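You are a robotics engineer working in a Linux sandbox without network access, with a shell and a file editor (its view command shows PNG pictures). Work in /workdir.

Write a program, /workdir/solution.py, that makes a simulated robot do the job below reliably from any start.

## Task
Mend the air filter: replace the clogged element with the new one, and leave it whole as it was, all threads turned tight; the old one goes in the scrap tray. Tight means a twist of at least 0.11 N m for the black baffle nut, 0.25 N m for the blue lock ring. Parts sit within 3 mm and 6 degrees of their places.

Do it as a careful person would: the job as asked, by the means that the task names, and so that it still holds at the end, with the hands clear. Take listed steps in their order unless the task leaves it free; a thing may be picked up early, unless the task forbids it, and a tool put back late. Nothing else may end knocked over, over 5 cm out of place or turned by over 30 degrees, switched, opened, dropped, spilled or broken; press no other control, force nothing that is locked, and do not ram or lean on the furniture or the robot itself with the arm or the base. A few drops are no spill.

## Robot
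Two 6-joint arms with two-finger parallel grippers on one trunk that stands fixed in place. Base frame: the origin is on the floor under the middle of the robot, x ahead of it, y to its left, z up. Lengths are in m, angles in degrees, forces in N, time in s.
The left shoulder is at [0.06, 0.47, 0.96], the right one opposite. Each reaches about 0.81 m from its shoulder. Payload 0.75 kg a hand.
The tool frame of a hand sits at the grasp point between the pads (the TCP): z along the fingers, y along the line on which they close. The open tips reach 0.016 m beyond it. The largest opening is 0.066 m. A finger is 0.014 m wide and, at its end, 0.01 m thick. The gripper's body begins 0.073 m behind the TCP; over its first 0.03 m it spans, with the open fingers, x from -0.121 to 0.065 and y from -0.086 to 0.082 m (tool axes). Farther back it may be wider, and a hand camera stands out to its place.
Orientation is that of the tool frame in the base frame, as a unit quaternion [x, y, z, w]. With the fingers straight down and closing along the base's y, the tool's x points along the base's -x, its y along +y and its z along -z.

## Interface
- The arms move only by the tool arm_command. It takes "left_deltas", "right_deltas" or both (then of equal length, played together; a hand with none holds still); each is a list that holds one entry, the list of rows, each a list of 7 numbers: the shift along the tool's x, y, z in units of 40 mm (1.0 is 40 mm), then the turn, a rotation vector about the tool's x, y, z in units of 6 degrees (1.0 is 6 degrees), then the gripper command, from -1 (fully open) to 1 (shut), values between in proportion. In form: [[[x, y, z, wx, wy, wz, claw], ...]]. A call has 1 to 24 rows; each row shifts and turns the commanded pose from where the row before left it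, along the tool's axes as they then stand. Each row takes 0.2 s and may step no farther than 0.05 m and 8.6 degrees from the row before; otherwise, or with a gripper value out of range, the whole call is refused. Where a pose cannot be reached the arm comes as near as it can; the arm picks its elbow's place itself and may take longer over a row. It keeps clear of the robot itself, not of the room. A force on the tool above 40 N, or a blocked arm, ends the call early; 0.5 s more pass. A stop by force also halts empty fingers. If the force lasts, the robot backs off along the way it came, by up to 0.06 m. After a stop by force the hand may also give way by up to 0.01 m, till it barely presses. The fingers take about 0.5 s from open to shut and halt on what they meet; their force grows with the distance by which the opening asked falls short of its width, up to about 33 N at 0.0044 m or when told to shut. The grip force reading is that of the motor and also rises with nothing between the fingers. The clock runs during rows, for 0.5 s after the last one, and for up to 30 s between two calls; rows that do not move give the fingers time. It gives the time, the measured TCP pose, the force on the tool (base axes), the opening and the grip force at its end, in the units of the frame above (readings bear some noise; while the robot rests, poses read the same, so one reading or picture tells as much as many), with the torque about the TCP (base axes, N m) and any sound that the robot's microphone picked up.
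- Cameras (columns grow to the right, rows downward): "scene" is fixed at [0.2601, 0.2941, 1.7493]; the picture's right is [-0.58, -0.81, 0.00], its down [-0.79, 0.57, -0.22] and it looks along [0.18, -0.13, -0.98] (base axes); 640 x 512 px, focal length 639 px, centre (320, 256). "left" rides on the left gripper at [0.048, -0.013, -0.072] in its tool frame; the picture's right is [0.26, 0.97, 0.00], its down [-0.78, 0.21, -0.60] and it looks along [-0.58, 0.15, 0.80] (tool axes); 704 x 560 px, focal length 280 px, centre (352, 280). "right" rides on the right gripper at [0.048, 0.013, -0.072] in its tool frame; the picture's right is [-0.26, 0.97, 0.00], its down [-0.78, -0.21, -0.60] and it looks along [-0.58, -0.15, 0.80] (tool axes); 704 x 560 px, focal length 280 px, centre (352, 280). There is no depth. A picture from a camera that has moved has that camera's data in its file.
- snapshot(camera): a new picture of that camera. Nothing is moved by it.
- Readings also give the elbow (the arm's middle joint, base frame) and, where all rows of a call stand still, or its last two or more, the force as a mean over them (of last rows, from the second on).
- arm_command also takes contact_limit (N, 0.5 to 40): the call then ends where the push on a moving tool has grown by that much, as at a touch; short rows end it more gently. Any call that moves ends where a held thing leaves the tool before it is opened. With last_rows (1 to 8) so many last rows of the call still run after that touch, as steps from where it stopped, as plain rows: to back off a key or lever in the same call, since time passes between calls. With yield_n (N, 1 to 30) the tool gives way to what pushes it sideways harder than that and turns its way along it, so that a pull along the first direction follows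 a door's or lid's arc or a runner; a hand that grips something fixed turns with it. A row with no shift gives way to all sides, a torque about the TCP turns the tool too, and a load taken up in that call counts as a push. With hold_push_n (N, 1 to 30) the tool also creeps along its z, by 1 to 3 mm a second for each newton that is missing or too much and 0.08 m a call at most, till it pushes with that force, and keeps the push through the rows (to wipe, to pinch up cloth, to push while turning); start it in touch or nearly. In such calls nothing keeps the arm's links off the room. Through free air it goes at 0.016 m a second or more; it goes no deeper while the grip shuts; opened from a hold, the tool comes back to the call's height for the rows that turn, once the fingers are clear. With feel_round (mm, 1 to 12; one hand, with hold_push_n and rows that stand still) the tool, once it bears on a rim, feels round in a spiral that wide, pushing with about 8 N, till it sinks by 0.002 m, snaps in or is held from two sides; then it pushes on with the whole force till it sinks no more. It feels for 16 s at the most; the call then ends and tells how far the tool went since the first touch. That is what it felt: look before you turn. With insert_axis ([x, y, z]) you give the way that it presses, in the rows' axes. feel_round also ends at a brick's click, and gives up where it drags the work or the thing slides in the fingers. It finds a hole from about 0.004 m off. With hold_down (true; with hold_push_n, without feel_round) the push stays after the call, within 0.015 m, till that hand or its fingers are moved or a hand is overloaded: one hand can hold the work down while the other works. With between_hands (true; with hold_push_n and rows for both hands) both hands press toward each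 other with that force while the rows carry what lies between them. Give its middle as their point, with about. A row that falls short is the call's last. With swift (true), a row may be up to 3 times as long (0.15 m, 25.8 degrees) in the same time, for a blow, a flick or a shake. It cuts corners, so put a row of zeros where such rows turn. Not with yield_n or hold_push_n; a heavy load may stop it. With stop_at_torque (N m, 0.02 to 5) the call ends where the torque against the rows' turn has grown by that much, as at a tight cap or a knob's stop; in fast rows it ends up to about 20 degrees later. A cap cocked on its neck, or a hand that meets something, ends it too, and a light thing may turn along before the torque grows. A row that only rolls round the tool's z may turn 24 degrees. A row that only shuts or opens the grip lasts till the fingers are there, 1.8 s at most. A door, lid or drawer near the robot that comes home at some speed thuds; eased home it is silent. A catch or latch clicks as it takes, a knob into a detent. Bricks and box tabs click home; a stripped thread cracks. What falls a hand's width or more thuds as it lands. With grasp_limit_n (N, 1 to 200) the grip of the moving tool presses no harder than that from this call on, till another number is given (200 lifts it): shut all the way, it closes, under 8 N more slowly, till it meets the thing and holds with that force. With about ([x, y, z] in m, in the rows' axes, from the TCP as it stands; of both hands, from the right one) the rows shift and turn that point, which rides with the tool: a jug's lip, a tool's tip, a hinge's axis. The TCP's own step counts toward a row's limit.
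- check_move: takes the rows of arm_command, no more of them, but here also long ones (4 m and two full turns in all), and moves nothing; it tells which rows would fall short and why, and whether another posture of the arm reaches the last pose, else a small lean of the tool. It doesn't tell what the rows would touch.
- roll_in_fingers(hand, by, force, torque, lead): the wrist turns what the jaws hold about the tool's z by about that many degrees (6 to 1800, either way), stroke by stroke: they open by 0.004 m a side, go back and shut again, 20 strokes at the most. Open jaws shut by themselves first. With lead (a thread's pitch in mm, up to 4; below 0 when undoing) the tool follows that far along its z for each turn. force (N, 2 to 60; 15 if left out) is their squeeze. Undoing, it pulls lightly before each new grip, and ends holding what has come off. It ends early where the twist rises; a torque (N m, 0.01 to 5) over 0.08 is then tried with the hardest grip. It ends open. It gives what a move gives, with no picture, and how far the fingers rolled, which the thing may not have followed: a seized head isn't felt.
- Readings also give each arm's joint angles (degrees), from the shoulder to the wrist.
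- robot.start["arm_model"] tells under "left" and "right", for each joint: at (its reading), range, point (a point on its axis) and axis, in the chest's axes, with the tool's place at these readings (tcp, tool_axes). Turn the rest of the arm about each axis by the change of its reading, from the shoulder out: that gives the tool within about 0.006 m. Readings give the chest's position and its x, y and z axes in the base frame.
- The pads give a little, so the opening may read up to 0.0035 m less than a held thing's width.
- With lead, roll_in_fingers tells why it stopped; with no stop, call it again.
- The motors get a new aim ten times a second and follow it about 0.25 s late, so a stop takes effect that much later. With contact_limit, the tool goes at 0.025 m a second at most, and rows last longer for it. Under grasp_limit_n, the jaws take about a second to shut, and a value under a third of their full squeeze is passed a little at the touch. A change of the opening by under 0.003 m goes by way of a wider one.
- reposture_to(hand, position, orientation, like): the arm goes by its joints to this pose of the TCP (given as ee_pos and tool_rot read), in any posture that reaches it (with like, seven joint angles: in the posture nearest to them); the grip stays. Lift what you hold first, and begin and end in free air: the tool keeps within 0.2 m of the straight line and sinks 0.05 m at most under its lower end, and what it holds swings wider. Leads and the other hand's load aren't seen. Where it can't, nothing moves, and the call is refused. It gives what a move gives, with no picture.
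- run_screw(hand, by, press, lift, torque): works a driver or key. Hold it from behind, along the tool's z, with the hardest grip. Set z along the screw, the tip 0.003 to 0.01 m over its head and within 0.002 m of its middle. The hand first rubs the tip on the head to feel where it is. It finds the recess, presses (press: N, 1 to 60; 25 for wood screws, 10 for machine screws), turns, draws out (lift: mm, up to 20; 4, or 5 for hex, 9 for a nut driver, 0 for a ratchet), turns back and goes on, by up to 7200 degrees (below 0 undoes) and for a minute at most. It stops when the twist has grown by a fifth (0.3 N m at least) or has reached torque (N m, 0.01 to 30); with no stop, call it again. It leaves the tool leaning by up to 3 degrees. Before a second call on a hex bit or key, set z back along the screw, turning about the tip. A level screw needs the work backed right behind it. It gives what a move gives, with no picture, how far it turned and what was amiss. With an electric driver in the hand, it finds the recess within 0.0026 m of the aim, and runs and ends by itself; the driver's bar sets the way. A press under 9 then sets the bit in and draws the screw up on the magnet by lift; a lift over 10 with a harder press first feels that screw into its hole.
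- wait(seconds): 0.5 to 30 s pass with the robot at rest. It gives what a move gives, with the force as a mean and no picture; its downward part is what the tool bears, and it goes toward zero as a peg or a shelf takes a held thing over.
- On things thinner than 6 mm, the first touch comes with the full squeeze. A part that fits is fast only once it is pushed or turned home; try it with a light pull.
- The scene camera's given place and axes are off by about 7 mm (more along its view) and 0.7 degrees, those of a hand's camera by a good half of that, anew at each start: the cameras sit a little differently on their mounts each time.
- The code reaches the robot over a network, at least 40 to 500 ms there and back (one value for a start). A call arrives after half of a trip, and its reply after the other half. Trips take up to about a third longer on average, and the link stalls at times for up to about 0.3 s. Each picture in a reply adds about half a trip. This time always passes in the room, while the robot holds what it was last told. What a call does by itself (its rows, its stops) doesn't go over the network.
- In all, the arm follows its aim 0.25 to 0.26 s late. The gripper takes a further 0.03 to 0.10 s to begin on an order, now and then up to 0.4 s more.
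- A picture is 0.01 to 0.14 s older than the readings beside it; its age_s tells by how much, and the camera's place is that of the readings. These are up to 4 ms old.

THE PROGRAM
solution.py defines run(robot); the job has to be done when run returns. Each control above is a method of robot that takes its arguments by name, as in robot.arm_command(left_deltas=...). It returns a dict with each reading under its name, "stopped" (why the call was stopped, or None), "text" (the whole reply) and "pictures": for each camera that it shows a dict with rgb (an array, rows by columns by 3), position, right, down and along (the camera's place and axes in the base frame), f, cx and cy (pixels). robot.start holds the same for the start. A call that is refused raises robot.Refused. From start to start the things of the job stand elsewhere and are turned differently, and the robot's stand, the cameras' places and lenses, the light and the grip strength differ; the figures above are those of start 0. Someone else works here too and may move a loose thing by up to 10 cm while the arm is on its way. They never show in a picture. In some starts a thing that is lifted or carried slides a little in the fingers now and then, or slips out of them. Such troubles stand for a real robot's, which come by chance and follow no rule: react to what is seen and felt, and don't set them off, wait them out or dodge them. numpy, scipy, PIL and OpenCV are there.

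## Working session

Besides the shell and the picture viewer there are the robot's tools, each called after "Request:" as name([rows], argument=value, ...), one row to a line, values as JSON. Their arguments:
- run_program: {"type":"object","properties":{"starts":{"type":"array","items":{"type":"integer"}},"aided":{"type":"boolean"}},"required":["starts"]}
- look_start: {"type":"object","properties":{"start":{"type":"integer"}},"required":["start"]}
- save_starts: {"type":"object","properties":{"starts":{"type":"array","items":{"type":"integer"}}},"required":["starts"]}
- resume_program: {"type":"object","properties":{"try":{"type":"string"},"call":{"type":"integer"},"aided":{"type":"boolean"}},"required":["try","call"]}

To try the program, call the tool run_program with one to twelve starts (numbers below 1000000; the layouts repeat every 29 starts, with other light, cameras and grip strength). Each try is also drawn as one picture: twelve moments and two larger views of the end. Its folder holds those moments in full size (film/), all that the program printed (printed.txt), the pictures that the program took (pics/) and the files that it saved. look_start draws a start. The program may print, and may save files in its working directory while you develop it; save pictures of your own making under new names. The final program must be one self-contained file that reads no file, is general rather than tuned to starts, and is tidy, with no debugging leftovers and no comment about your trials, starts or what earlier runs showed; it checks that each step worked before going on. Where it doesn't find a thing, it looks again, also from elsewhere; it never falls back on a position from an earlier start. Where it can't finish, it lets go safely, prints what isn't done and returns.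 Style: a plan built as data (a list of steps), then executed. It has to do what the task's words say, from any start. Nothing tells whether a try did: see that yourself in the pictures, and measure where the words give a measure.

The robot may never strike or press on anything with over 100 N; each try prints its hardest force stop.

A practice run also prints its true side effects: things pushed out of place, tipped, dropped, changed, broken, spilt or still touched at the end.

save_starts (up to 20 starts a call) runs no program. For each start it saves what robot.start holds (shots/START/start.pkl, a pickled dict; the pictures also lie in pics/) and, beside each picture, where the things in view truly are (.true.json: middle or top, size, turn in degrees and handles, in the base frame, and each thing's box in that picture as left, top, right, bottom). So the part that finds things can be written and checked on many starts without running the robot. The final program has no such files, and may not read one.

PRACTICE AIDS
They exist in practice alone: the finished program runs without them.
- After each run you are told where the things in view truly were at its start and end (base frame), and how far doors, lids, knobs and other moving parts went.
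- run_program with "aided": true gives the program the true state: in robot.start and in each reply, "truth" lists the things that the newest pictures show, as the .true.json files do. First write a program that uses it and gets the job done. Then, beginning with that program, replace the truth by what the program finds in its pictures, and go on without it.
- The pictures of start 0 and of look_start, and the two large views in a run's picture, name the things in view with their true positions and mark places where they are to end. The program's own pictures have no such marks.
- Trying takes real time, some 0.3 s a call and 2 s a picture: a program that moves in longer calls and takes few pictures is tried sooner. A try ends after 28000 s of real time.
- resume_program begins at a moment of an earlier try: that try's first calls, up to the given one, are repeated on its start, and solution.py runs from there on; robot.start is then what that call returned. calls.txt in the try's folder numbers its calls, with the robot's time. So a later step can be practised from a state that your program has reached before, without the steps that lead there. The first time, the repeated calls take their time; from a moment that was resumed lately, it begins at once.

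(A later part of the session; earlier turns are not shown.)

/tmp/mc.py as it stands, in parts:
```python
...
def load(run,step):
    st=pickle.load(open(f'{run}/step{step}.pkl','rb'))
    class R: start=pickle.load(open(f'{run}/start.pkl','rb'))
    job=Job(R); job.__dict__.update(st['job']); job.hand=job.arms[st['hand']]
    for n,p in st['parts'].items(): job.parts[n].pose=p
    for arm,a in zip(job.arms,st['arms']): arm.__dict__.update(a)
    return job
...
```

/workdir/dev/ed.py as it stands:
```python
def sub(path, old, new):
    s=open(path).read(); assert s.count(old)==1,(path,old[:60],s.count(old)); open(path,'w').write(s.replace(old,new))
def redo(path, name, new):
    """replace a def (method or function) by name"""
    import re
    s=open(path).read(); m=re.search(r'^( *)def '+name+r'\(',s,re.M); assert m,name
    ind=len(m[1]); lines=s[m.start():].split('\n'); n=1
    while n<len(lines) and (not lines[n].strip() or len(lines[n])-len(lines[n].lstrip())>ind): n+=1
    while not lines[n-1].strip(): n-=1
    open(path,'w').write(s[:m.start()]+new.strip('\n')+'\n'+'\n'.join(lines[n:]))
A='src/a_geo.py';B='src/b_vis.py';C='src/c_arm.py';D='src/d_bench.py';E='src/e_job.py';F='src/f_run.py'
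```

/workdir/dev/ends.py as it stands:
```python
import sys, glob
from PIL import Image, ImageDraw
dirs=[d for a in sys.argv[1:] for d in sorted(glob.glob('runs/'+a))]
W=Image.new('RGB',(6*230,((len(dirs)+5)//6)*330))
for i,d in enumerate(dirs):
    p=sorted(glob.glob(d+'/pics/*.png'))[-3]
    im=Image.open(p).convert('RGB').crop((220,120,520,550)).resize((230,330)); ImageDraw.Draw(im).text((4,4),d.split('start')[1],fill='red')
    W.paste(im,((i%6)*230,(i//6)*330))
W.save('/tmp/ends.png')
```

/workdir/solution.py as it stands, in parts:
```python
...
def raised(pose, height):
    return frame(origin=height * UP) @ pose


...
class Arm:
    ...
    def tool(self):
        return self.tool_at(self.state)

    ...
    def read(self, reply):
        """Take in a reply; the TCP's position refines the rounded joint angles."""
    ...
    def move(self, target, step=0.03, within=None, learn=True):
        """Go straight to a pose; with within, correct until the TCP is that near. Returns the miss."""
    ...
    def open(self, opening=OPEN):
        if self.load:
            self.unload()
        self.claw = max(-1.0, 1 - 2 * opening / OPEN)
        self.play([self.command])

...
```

```bash
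cd /workdir; python3 - <<'EOF'
exec(open('dev/ed.py').read())
redo(E,'press','''
    def press(self, arm, tool, step):
        """Go down to a pose, and on beyond it by a few such steps until something holds the hand up."""
        for depth in np.arange(4) * step + step - 0.001:
            before = arm.tool[2, 3]
            short = -arm.move(raised(tool, -depth), step=0.003, learn=False)[2]
            if short > 0.001 + 0.65 * step and before - arm.tool[2, 3] < 0.4 * step:
                return
''')
EOF
cat src/[a-y]_*.py > solution.py; diff dev/solution_055.py solution.py; awk 'length>120' solution.py; python3 -c "import solution"; md5sum solution.py; cp solution.py dev/solution_060.py
```

```text
1096c1096,1098
<             if arm.move(raised(tool, -depth), step=0.003, learn=False)[2] < -0.001 - 0.65 * step:
---
>             before = arm.tool[2, 3]
>             short = -arm.move(raised(tool, -depth), step=0.003, learn=False)[2]
>             if short > 0.001 + 0.65 * step and before - arm.tool[2, 3] < 0.4 * step:
d4c3f8928af81781f7899678c5489878  solution.py
```

Request:
run_program(starts=[655,659,660,661,662,663,665,666,667,669,684,688])

```text
start 655: the program ran to its end; ended at 856 s after 491 calls; force stops 0; side effects: none; picture: runs/060_start655/film.png
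truly, at the start (base frame, m): yellow swirl ring middle [0.465, 0.08, 0.796], turned -90.0 degrees; new element middle [0.485, -0.096, 0.755], turned -11.0 degrees; clear filter bowl middle [0.465, 0.08, 0.831], turned -90.0 degrees; black baffle nut middle [0.465, 0.08, 0.836], turned -90.0 degrees; blue lock ring middle [0.465, 0.08, 0.797], turned -90.0 degrees; clogged element middle [0.465, 0.08, 0.814], turned -90.0 degrees; filter scrap top [0.516, 0.344, 0.744], turned -72.0 degrees; scrap tray middle [0.516, 0.344, 0.754], turned -72.0 degrees; leaflet middle [0.734, 0.201, 0.873], turned -100.0 degrees
truly, at the end (base frame, m): yellow swirl ring middle [0.465, 0.08, 0.796], turned -89.0 degrees; new element middle [0.465, 0.08, 0.814], turned -10.0 degrees; clear filter bowl middle [0.465, 0.08, 0.831], turned -90.0 degrees; black baffle nut middle [0.465, 0.08, 0.836], turned 49.0 degrees; blue lock ring middle [0.465, 0.08, 0.797], turned 90.0 degrees; clogged element middle [0.518, 0.335, 0.759], turned -60.0 degrees; filter scrap top [0.516, 0.344, 0.744], turned -72.0 degrees; green abrasive flap middle [0.431, -0.494, 0.766], turned 0.0 degrees; blue abrasive flap middle [0.431, -0.54, 0.766], turned 0.0 degrees; blue abrasive flap middle [0.495, -0.494, 0.766], turned 0.0 degrees; red abrasive flap middle [0.495, -0.54, 0.766], turned 0.0 degrees; red abrasive flap middle [0.431, -0.586, 0.766], turned 0.0 degrees; scrap tray middle [0.516, 0.344, 0.754], turned -72.0 degrees; cream flap holder middle [0.495, -0.54, 0.747], turned -90.0 degrees; red abrasive flap middle [0.559, -0.494, 0.766], turned 0.0 degrees; green abrasive flap middle [0.495, -0.586, 0.766], turned 0.0 degrees
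The filter is mended and the clogged element is in the scrap tray.

start 659: the program ran to its end; ended at 941 s after 545 calls; force stops 0; side effects: none; picture: runs/060_start659/film.png
truly, at the start (base frame, m): yellow swirl ring middle [0.465, 0.08, 0.796], turned -90.0 degrees; new element middle [0.484, -0.104, 0.755], turned 168.0 degrees; clear filter bowl middle [0.465, 0.08, 0.831], turned -90.0 degrees; black baffle nut middle [0.465, 0.08, 0.836], turned -90.0 degrees; blue lock ring middle [0.465, 0.08, 0.797], turned -90.0 degrees; clogged element middle [0.465, 0.08, 0.814], turned -90.0 degrees; filter scrap top [0.459, 0.346, 0.744], turned -77.0 degrees; scrap tray middle [0.459, 0.346, 0.754], turned -77.0 degrees; leaflet middle [0.678, 0.045, 0.873], turned -82.0 degrees
truly, at the end (base frame, m): yellow swirl ring middle [0.465, 0.08, 0.796], turned -90.0 degrees; new element middle [0.465, 0.08, 0.814], turned 153.0 degrees; clear filter bowl middle [0.465, 0.08, 0.831], turned -90.0 degrees; black baffle nut middle [0.465, 0.08, 0.836], turned 125.0 degrees; blue lock ring middle [0.465, 0.08, 0.797], turned 134.0 degrees; clogged element middle [0.461, 0.343, 0.759], turned -60.0 degrees; filter scrap top [0.459, 0.346, 0.744], turned -77.0 degrees; green abrasive flap middle [0.431, -0.494, 0.766], turned 0.0 degrees; blue abrasive flap middle [0.431, -0.54, 0.766], turned 0.0 degrees; blue abrasive flap middle [0.495, -0.494, 0.766], turned 0.0 degrees; scrap tray middle [0.459, 0.346, 0.754], turned -77.0 degrees; red abrasive flap middle [0.495, -0.54, 0.766], turned 0.0 degrees; red abrasive flap middle [0.431, -0.586, 0.766], turned 0.0 degrees; cream flap holder middle [0.495, -0.54, 0.747], turned -90.0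 degrees; red abrasive flap middle [0.559, -0.494, 0.766], turned 0.0 degrees; green abrasive flap middle [0.495, -0.586, 0.766], turned 0.0 degrees
The filter is mended and the clogged element is in the scrap tray.

start 660: the program ran to its end; ended at 880 s after 479 calls; force stops 0; side effects: none; picture: runs/060_start660/film.png
truly, at the start (base frame, m): yellow swirl ring middle [0.315, 0.08, 0.796], turned -90.0 degrees; new element middle [0.352, -0.095, 0.755], turned -116.0 degrees; clear filter bowl middle [0.315, 0.08, 0.831], turned -90.0 degrees; black baffle nut middle [0.315, 0.08, 0.836], turned -90.0 degrees; blue lock ring middle [0.315, 0.08, 0.797], turned -90.0 degrees; clogged element middle [0.315, 0.08, 0.814], turned -90.0 degrees; filter scrap top [0.424, 0.245, 0.744], turned -90.0 degrees; scrap tray middle [0.424, 0.245, 0.754], turned -90.0 degrees
truly, at the end (base frame, m): yellow swirl ring middle [0.315, 0.08, 0.796], turned -90.0 degrees; new element middle [0.315, 0.08, 0.814], turned -117.0 degrees; clear filter bowl middle [0.315, 0.08, 0.831], turned -89.0 degrees; black baffle nut middle [0.315, 0.08, 0.836], turned 22.0 degrees; blue lock ring middle [0.315, 0.08, 0.797], turned 148.0 degrees; clogged element middle [0.426, 0.243, 0.759], turned 150.0 degrees; filter scrap top [0.424, 0.245, 0.744], turned -90.0 degrees; blue abrasive flap middle [0.345, -0.494, 0.766], turned 0.0 degrees; red abrasive flap middle [0.409, -0.494, 0.766], turned 0.0 degrees; green abrasive flap middle [0.281, -0.494, 0.766], turned 0.0 degrees; red abrasive flap middle [0.345, -0.54, 0.766], turned 0.0 degrees; blue abrasive flap middle [0.409, -0.54, 0.766], turned 0.0 degrees; blue abrasive flap middle [0.281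, -0.54, 0.766], turned 0.0 degrees; cream flap holder middle [0.345, -0.54, 0.747], turned -90.0 degrees; green abrasive flap middle [0.345, -0.586, 0.766], turned 0.0 degrees; green abrasive flap middle [0.409, -0.586, 0.766], turned 0.0 degrees
The filter is mended and the clogged element is in the scrap tray.

start 661: the program ran to its end; ended at 842 s after 492 calls; force stops 0; side effects: none; picture: runs/060_start661/film.png
truly, at the start (base frame, m): yellow swirl ring middle [0.365, 0.08, 0.796], turned -90.0 degrees; new element middle [0.358, -0.115, 0.755], turned 94.0 degrees; clear filter bowl middle [0.365, 0.08, 0.831], turned -90.0 degrees; black baffle nut middle [0.365, 0.08, 0.836], turned -90.0 degrees; blue lock ring middle [0.365, 0.08, 0.797], turned -90.0 degrees; clogged element middle [0.365, 0.08, 0.814], turned -90.0 degrees; filter scrap top [0.344, 0.253, 0.744], turned -72.0 degrees; scrap tray middle [0.344, 0.253, 0.754], turned -72.0 degrees; leaflet middle [0.6, 0.128, 0.873], turned -105.0 degrees
truly, at the end (base frame, m): new element middle [0.365, 0.08, 0.814], turned 94.0 degrees; clear filter bowl middle [0.366, 0.08, 0.831], turned -91.0 degrees; black baffle nut middle [0.365, 0.08, 0.836], turned 50.0 degrees; blue lock ring middle [0.365, 0.08, 0.797], turned 126.0 degrees; clogged element middle [0.346, 0.252, 0.759], turned -44.0 degrees; filter scrap top [0.344, 0.252, 0.744], turned -72.0 degrees; green abrasive flap middle [0.331, -0.494, 0.766], turned 0.0 degrees; blue abrasive flap middle [0.395, -0.494, 0.766], turned 0.0 degrees; red abrasive flap middle [0.459, -0.494, 0.766], turned 0.0 degrees; blue abrasive flap middle [0.331, -0.54, 0.766], turned 0.0 degrees; red abrasive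 flap middle [0.395, -0.54, 0.766], turned 0.0 degrees; blue abrasive flap middle [0.459, -0.54, 0.766], turned 0.0 degrees; cream flap holder middle [0.395, -0.54, 0.747], turned -90.0 degrees; red abrasive flap middle [0.331, -0.586, 0.766], turned 0.0 degrees; green abrasive flap middle [0.395, -0.586, 0.766], turned 0.0 degrees; scrap tray middle [0.344, 0.252, 0.754], turned -72.0 degrees
The filter is mended and the clogged element is in the scrap tray.

start 662: the program ran to its end; ended at 844 s after 489 calls; force stops 0; side effects: none; picture: runs/060_start662/film.png
truly, at the start (base frame, m): yellow swirl ring middle [0.415, 0.08, 0.796], turned -90.0 degrees; new element middle [0.527, -0.077, 0.755], turned -152.0 degrees; clear filter bowl middle [0.415, 0.08, 0.831], turned -90.0 degrees; black baffle nut middle [0.415, 0.08, 0.836], turned -90.0 degrees; blue lock ring middle [0.415, 0.08, 0.797], turned -90.0 degrees; clogged element middle [0.415, 0.08, 0.814], turned -90.0 degrees; filter scrap top [0.347, 0.3, 0.744], turned -94.0 degrees; scrap tray middle [0.347, 0.3, 0.754], turned -94.0 degrees; leaflet middle [0.736, -0.046, 0.873], turned -92.0 degrees
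truly, at the end (base frame, m): new element middle [0.415, 0.08, 0.814], turned -150.0 degrees; clear filter bowl middle [0.415, 0.08, 0.831], turned -90.0 degrees; black baffle nut middle [0.415, 0.08, 0.836], turned 50.0 degrees; blue lock ring middle [0.415, 0.08, 0.797], turned 158.0 degrees; clogged element middle [0.347, 0.3, 0.759], turned -75.0 degrees; filter scrap top [0.347, 0.3, 0.744], turned -94.0 degrees; green abrasive flap middle [0.381, -0.494, 0.766], turned 0.0 degrees; blue abrasive flap middle [0.445, -0.494, 0.766], turned 0.0 degrees; blue abrasive flap middle [0.381, -0.54, 0.766], turned 0.0 degrees; scrap tray middle [0.347, 0.3, 0.754], turned -94.0 degrees; red abrasive flap middle [0.445, -0.54, 0.766], turned 0.0 degrees; red abrasive flap middle [0.509, -0.494, 0.766], turned 0.0 degrees; red abrasive flap middle [0.381, -0.586, 0.766], turned 0.0 degrees; cream flap holder middle [0.445, -0.54, 0.747], turned -90.0 degrees; green abrasive flap middle [0.445, -0.586, 0.766], turned 0.0 degrees; blue abrasive flap middle [0.509, -0.54, 0.766], turned 0.0 degrees
The filter is mended and the clogged element is in the scrap tray.

start 663: the program ran to its end; ended at 879 s after 455 calls; force stops 0; side effects: none; picture: runs/060_start663/film.png
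truly, at the start (base frame, m): yellow swirl ring middle [0.465, 0.08, 0.796], turned -90.0 degrees; new element middle [0.516, -0.171, 0.755], turned -12.0 degrees; clear filter bowl middle [0.465, 0.08, 0.831], turned -90.0 degrees; black baffle nut middle [0.465, 0.08, 0.836], turned -90.0 degrees; blue lock ring middle [0.465, 0.08, 0.797], turned -90.0 degrees; clogged element middle [0.465, 0.08, 0.814], turned -90.0 degrees; filter scrap top [0.526, 0.313, 0.744], turned -98.0 degrees; scrap tray middle [0.526, 0.313, 0.754], turned -98.0 degrees
truly, at the end (base frame, m): yellow swirl ring middle [0.465, 0.08, 0.796], turned -90.0 degrees; new element middle [0.465, 0.08, 0.814], turned -15.0 degrees; clear filter bowl middle [0.465, 0.08, 0.831], turned -90.0 degrees; black baffle nut middle [0.465, 0.08, 0.836], turned -37.0 degrees; blue lock ring middle [0.465, 0.08, 0.797], turned 131.0 degrees; clogged element middle [0.527, 0.311, 0.759], turned -75.0 degrees; filter scrap top [0.526, 0.313, 0.744], turned -98.0 degrees; green abrasive flap middle [0.431, -0.494, 0.766], turned 0.0 degrees; blue abrasive flap middle [0.431, -0.54, 0.766], turned 0.0 degrees; blue abrasive flap middle [0.495, -0.494, 0.766], turned 0.0 degrees; red abrasive flap middle [0.431, -0.586, 0.766], turned 0.0 degrees; red abrasive flap middle [0.495, -0.54, 0.766], turned 0.0 degrees; scrap tray middle [0.526, 0.313, 0.754], turned -98.0 degrees; cream flap holder middle [0.495, -0.54, 0.747], turned -90.0 degrees; red abrasive flap middle [0.559, -0.494, 0.766], turned 0.0 degrees; green abrasive flap middle [0.495, -0.586, 0.766], turned 0.0 degrees
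The filter is mended and the clogged element is in the scrap tray.

start 665: the program ran to its end; ended at 1246 s after 646 calls; force stops 0; side effects: none; picture: runs/060_start665/film.png
truly, at the start (base frame, m): yellow swirl ring middle [0.465, 0.08, 0.796], turned -90.0 degrees; new element middle [0.542, -0.234, 0.755], turned -125.0 degrees; clear filter bowl middle [0.465, 0.08, 0.831], turned -90.0 degrees; black baffle nut middle [0.465, 0.08, 0.836], turned -90.0 degrees; blue lock ring middle [0.465, 0.08, 0.797], turned -90.0 degrees; clogged element middle [0.465, 0.08, 0.814], turned -90.0 degrees; filter scrap top [0.433, 0.295, 0.744], turned -120.0 degrees; scrap tray middle [0.433, 0.295, 0.754], turned -120.0 degrees
truly, at the end (base frame, m): new element middle [0.465, 0.079, 0.814], turned -126.0 degrees; clear filter bowl middle [0.465, 0.08, 0.831], turned -88.0 degrees; black baffle nut middle [0.465, 0.08, 0.836], turned -70.0 degrees; blue lock ring middle [0.465, 0.08, 0.797], turned 145.0 degrees; clogged element middle [0.434, 0.295, 0.759], turned -75.0 degrees; filter scrap top [0.433, 0.295, 0.744], turned -120.0 degrees; green abrasive flap middle [0.431, -0.494, 0.766], turned 0.0 degrees; blue abrasive flap middle [0.431, -0.54, 0.766], turned 0.0 degrees; blue abrasive flap middle [0.495, -0.494, 0.766], turned 0.0 degrees; scrap tray middle [0.433, 0.295, 0.754], turned -120.0 degrees; red abrasive flap middle [0.431, -0.586, 0.766], turned 0.0 degrees; red abrasive flap middle [0.495, -0.54, 0.766], turned 0.0 degrees; cream flap holder middle [0.495, -0.54, 0.747], turned -90.0 degrees; red abrasive flap middle [0.559, -0.494, 0.766], turned 0.0 degrees; green abrasive flap middle [0.495, -0.586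, 0.766], turned 0.0 degrees; blue abrasive flap middle [0.559, -0.54, 0.766], turned 0.0 degrees
Trying to turn the baffle nut tight: the left arm was stopped (stopped in row 3 (left hand): the held thing left the tool; the commanded pose is now the measured one).
The filter is mended and the clogged element is in the scrap tray.

start 666: the program ran to its end; ended at 757 s after 425 calls; force stops 0; side effects: none; picture: runs/060_start666/film.png
truly, at the start (base frame, m): yellow swirl ring middle [0.465, 0.13, 0.796], turned -90.0 degrees; new element middle [0.349, 0.058, 0.755], turned -68.0 degrees; clear filter bowl middle [0.465, 0.13, 0.831], turned -90.0 degrees; black baffle nut middle [0.465, 0.13, 0.836], turned -90.0 degrees; blue lock ring middle [0.465, 0.13, 0.797], turned -90.0 degrees; clogged element middle [0.465, 0.13, 0.814], turned -90.0 degrees; filter scrap top [0.395, 0.355, 0.744], turned -76.0 degrees; scrap tray middle [0.395, 0.355, 0.754], turned -76.0 degrees
truly, at the end (base frame, m): new element middle [0.465, 0.129, 0.814], turned -68.0 degrees; clear filter bowl middle [0.465, 0.13, 0.831], turned -91.0 degrees; black baffle nut middle [0.465, 0.13, 0.836], turned 4.0 degrees; blue lock ring middle [0.465, 0.13, 0.797], turned 145.0 degrees; clogged element middle [0.397, 0.356, 0.759], turned -59.0 degrees; filter scrap top [0.396, 0.355, 0.744], turned -76.0 degrees; green abrasive flap middle [0.431, -0.444, 0.766], turned 0.0 degrees; blue abrasive flap middle [0.431, -0.49, 0.766], turned 0.0 degrees; scrap tray middle [0.396, 0.355, 0.754], turned -76.0 degrees; blue abrasive flap middle [0.495, -0.444, 0.766], turned 0.0 degrees; red abrasive flap middle [0.431, -0.536, 0.766], turned 0.0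 degrees; red abrasive flap middle [0.495, -0.49, 0.766], turned 0.0 degrees; green abrasive flap middle [0.495, -0.536, 0.766], turned 0.0 degrees; cream flap holder middle [0.495, -0.49, 0.747], turned -90.0 degrees; red abrasive flap middle [0.559, -0.444, 0.766], turned 0.0 degrees; blue abrasive flap middle [0.559, -0.49, 0.766], turned 0.0 degrees
The filter is mended and the clogged element is in the scrap tray.

start 667: the program ran to its end; ended at 1031 s after 537 calls; force stops 0; side effects: none; picture: runs/060_start667/film.png
truly, at the start (base frame, m): new element middle [0.45, -0.127, 0.755], turned -66.0 degrees; clear filter bowl middle [0.515, 0.13, 0.831], turned -90.0 degrees; black baffle nut middle [0.515, 0.13, 0.836], turned -90.0 degrees; blue lock ring middle [0.515, 0.13, 0.797], turned -90.0 degrees; clogged element middle [0.515, 0.13, 0.814], turned -90.0 degrees; filter scrap top [0.526, 0.359, 0.744], turned -104.0 degrees; scrap tray middle [0.526, 0.359, 0.754], turned -104.0 degrees
truly, at the end (base frame, m): new element middle [0.515, 0.13, 0.814], turned -62.0 degrees; clear filter bowl middle [0.515, 0.13, 0.831], turned -89.0 degrees; black baffle nut middle [0.515, 0.13, 0.836], turned 28.0 degrees; blue lock ring middle [0.515, 0.13, 0.797], turned 138.0 degrees; clogged element middle [0.528, 0.357, 0.759], turned -44.0 degrees; filter scrap top [0.526, 0.359, 0.744], turned -104.0 degrees; green abrasive flap middle [0.481, -0.444, 0.766], turned 0.0 degrees; blue abrasive flap middle [0.481, -0.49, 0.766], turned 0.0 degrees; red abrasive flap middle [0.481, -0.536, 0.766], turned 0.0 degrees; scrap tray middle [0.526, 0.359, 0.754], turned -104.0 degrees; blue abrasive flap middle [0.545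, -0.444, 0.766], turned 0.0 degrees; red abrasive flap middle [0.545, -0.49, 0.766], turned 0.0 degrees; cream flap holder middle [0.545, -0.49, 0.747], turned -90.0 degrees; red abrasive flap middle [0.609, -0.444, 0.766], turned 0.0 degrees; blue abrasive flap middle [0.609, -0.49, 0.766], turned 0.0 degrees; green abrasive flap middle [0.609, -0.536, 0.766], turned 0.0 degrees
The filter is mended and the clogged element is in the scrap tray.

start 669: the program ran to its end; ended at 959 s after 479 calls; force stops 0; side effects: none; picture: runs/060_start669/film.png
truly, at the start (base frame, m): yellow swirl ring middle [0.465, 0.08, 0.796], turned -90.0 degrees; new element middle [0.349, 0.185, 0.755], turned -29.0 degrees; clear filter bowl middle [0.465, 0.08, 0.831], turned -90.0 degrees; black baffle nut middle [0.465, 0.08, 0.836], turned -90.0 degrees; blue lock ring middle [0.465, 0.08, 0.797], turned -90.0 degrees; clogged element middle [0.465, 0.08, 0.814], turned -90.0 degrees; filter scrap top [0.407, 0.304, 0.744], turned -105.0 degrees; scrap tray middle [0.407, 0.304, 0.754], turned -105.0 degrees
truly, at the end (base frame, m): new element middle [0.465, 0.079, 0.814], turned -29.0 degrees; clear filter bowl middle [0.465, 0.079, 0.831], turned -91.0 degrees; black baffle nut middle [0.465, 0.08, 0.836], turned 79.0 degrees; blue lock ring middle [0.465, 0.08, 0.797], turned 136.0 degrees; clogged element middle [0.41, 0.303, 0.759], turned -75.0 degrees; filter scrap top [0.407, 0.304, 0.744], turned -105.0 degrees; green abrasive flap middle [0.431, -0.494, 0.766], turned 0.0 degrees; blue abrasive flap middle [0.431, -0.54, 0.766], turned 0.0 degrees; scrap tray middle [0.407, 0.304, 0.754], turned -105.0 degrees; blue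 abrasive flap middle [0.495, -0.494, 0.766], turned 0.0 degrees; red abrasive flap middle [0.431, -0.586, 0.766], turned 0.0 degrees; red abrasive flap middle [0.495, -0.54, 0.766], turned 0.0 degrees; cream flap holder middle [0.495, -0.54, 0.747], turned -90.0 degrees; red abrasive flap middle [0.559, -0.494, 0.766], turned 0.0 degrees; green abrasive flap middle [0.495, -0.586, 0.766], turned 0.0 degrees; blue abrasive flap middle [0.559, -0.54, 0.766], turned 0.0 degrees
The filter is mended and the clogged element is in the scrap tray.

start 684: the program ran to its end; ended at 891 s after 504 calls; force stops 0; side effects: none; picture: runs/060_start684/film.png
truly, at the start (base frame, m): yellow swirl ring middle [0.465, 0.08, 0.796], turned -90.0 degrees; new element middle [0.485, -0.096, 0.755], turned -11.0 degrees; clear filter bowl middle [0.465, 0.08, 0.831], turned -90.0 degrees; black baffle nut middle [0.465, 0.08, 0.836], turned -90.0 degrees; blue lock ring middle [0.465, 0.08, 0.797], turned -90.0 degrees; clogged element middle [0.465, 0.08, 0.814], turned -90.0 degrees; filter scrap top [0.516, 0.344, 0.744], turned -72.0 degrees
truly, at the end (base frame, m): new element middle [0.465, 0.08, 0.814], turned -15.0 degrees; clear filter bowl middle [0.465, 0.08, 0.831], turned -91.0 degrees; black baffle nut middle [0.465, 0.08, 0.836], turned 16.0 degrees; blue lock ring middle [0.465, 0.08, 0.797], turned 99.0 degrees; clogged element middle [0.521, 0.34, 0.759], turned -60.0 degrees; filter scrap top [0.516, 0.344, 0.744], turned -72.0 degrees; green abrasive flap middle [0.431, -0.494, 0.766], turned 0.0 degrees; blue abrasive flap middle [0.431, -0.54, 0.766], turned 0.0 degrees; blue abrasive flap middle [0.495, -0.494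, 0.766], turned 0.0 degrees; red abrasive flap middle [0.495, -0.54, 0.766], turned 0.0 degrees; red abrasive flap middle [0.431, -0.586, 0.766], turned 0.0 degrees; scrap tray middle [0.516, 0.344, 0.754], turned -72.0 degrees; cream flap holder middle [0.495, -0.54, 0.747], turned -90.0 degrees; red abrasive flap middle [0.559, -0.494, 0.766], turned 0.0 degrees; green abrasive flap middle [0.495, -0.586, 0.766], turned 0.0 degrees; green abrasive flap middle [0.559, -0.586, 0.766], turned 0.0 degrees
The filter is mended and the clogged element is in the scrap tray.

start 688: the program ran to its end; ended at 809 s after 463 calls; force stops 0; side effects: none; picture: runs/060_start688/film.png
truly, at the start (base frame, m): yellow swirl ring middle [0.465, 0.08, 0.796], turned -90.0 degrees; new element middle [0.484, -0.104, 0.755], turned 168.0 degrees; clear filter bowl middle [0.465, 0.08, 0.831], turned -90.0 degrees; black baffle nut middle [0.465, 0.08, 0.836], turned -90.0 degrees; blue lock ring middle [0.465, 0.08, 0.797], turned -90.0 degrees; clogged element middle [0.465, 0.08, 0.814], turned -90.0 degrees; filter scrap top [0.459, 0.346, 0.744], turned -77.0 degrees; scrap tray middle [0.459, 0.346, 0.754], turned -77.0 degrees; leaflet middle [0.678, 0.045, 0.873], turned -82.0 degrees
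truly, at the end (base frame, m): clear filter bowl middle [0.465, 0.08, 0.831], turned -91.0 degrees; black baffle nut middle [0.465, 0.08, 0.836], turned 10.0 degrees; blue lock ring middle [0.465, 0.08, 0.797], turned -161.0 degrees; clogged element middle [0.464, 0.345, 0.759], turned -60.0 degrees; filter scrap top [0.46, 0.346, 0.744], turned -77.0 degrees; green abrasive flap middle [0.431, -0.494, 0.766], turned 0.0 degrees; blue abrasive flap middle [0.431, -0.54, 0.766], turned 0.0 degrees; blue abrasive flap middle [0.495, -0.494, 0.766], turned 0.0 degrees; scrap tray middle [0.46, 0.346, 0.754], turned -77.0 degrees; red abrasive flap middle [0.495, -0.54, 0.766], turned 0.0 degrees; red abrasive flap middle [0.431, -0.586, 0.766], turned 0.0 degrees; cream flap holder middle [0.495, -0.54, 0.747], turned -90.0 degrees; red abrasive flap middle [0.559, -0.494, 0.766], turned 0.0 degrees; green abrasive flap middle [0.495, -0.586, 0.766], turned 0.0 degrees
The filter is mended and the clogged element is in the scrap tray.
```

```bash
cd /workdir; rm -rf src_060; cp -r src src_060; python3 dev/ends.py '060_*'; python3 - <<'EOF'
import glob, json, numpy as np
from PIL import Image, ImageDraw
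a=sorted(glob.glob('runs/060_start665/pics/*left.png'),key=lambda p:int(p.split('/')[-1].split('_')[0]))
rows=[]
for i,p in enumerate(a):
    d=json.load(open(p[:-4]+'.json')); rows.append((i,int(p.split('/')[-1].split('_')[0]),round(d['position'][2],3)))
print([r for r in rows if 330<r[1]<620])
EOF
```

```text
[(53, 333, 0.966), (54, 336, 0.954), (55, 340, 0.931), (56, 345, 0.9), (57, 349, 0.935), (58, 353, 0.955), (59, 356, 0.859), (60, 361, 0.833), (61, 365, 0.86), (62, 368, 0.964), (63, 370, 0.946), (64, 375, 0.942), (65, 383, 0.928), (66, 388, 0.958), (67, 392, 0.963), (68, 395, 0.96), (69, 397, 0.941), (70, 404, 0.93), (71, 412, 0.928), (72, 418, 0.925), (73, 428, 0.93), (74, 434, 0.93), (75, 450, 0.96), (76, 454, 0.953), (77, 457, 0.938), (78, 467, 0.927), (79, 475, 0.929), (80, 481, 0.93), (81, 487, 0.932), (82, 495, 0.93), (83, 504, 0.93), (84, 514, 0.931), (85, 519, 0.959), (86, 522, 0.949), (87, 526, 0.928), (88, 529, 0.942), (89, 532, 0.961), (90, 535, 0.946), (91, 541, 0.942), (92, 546, 0.927), (93, 551, 0.953), (94, 555, 0.962), (95, 557, 0.96), (96, 559, 0.944), (97, 566, 0.933), (98, 574, 0.928), (99, 581, 0.928), (100, 592, 0.93), (101, 598, 0.929), (102, 605, 0.926), (103, 611, 0.929), (104, 617, 0.926)]
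```

View /tmp/ends.png

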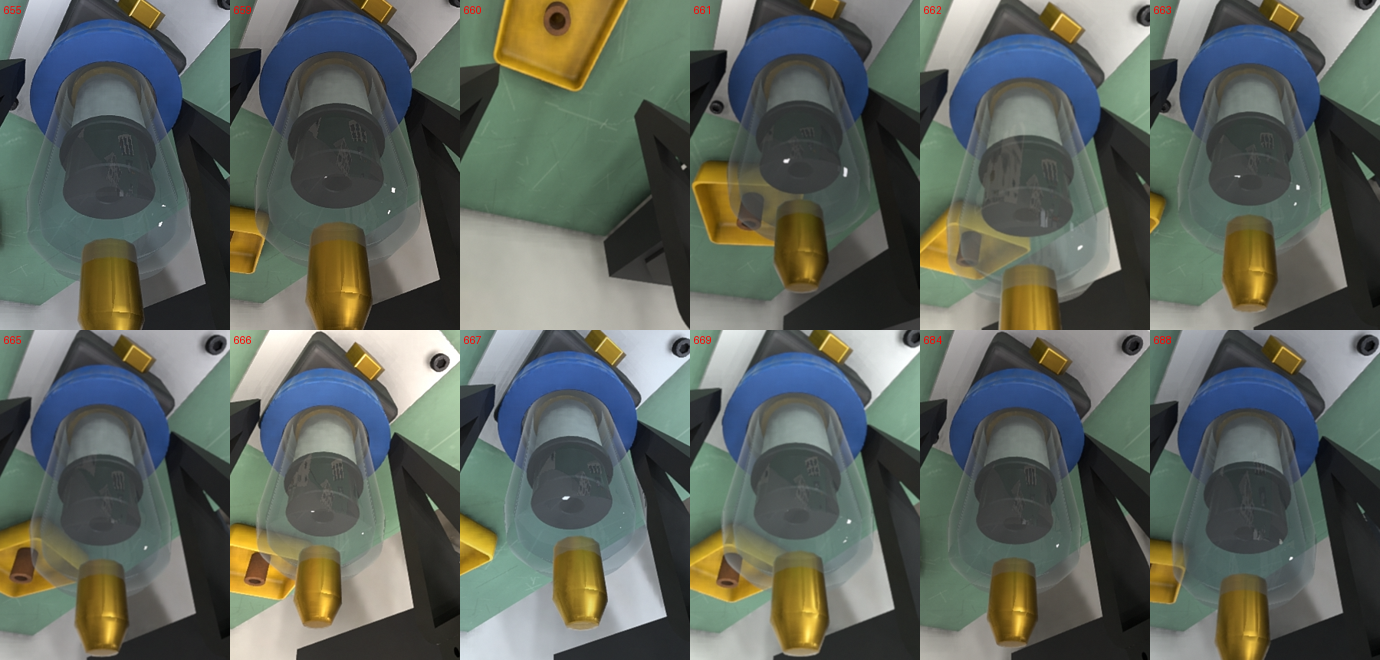

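```bash
cd /workdir; python3 - <<'EOF'
from PIL import Image, ImageDraw
W=Image.new('RGB',(6*230,250))
for i,n in enumerate((412,418,428,434,450,467)):
    m=Image.open(f'runs/060_start665/pics/{n}_left.png').convert('RGB').crop((240,130,470,380)); ImageDraw.Draw(m).text((4,4),str(n),fill='red'); W.paste(m,(i*230,0))
W.save('/tmp/665.png')
EOF
```

```text
(no output)
```

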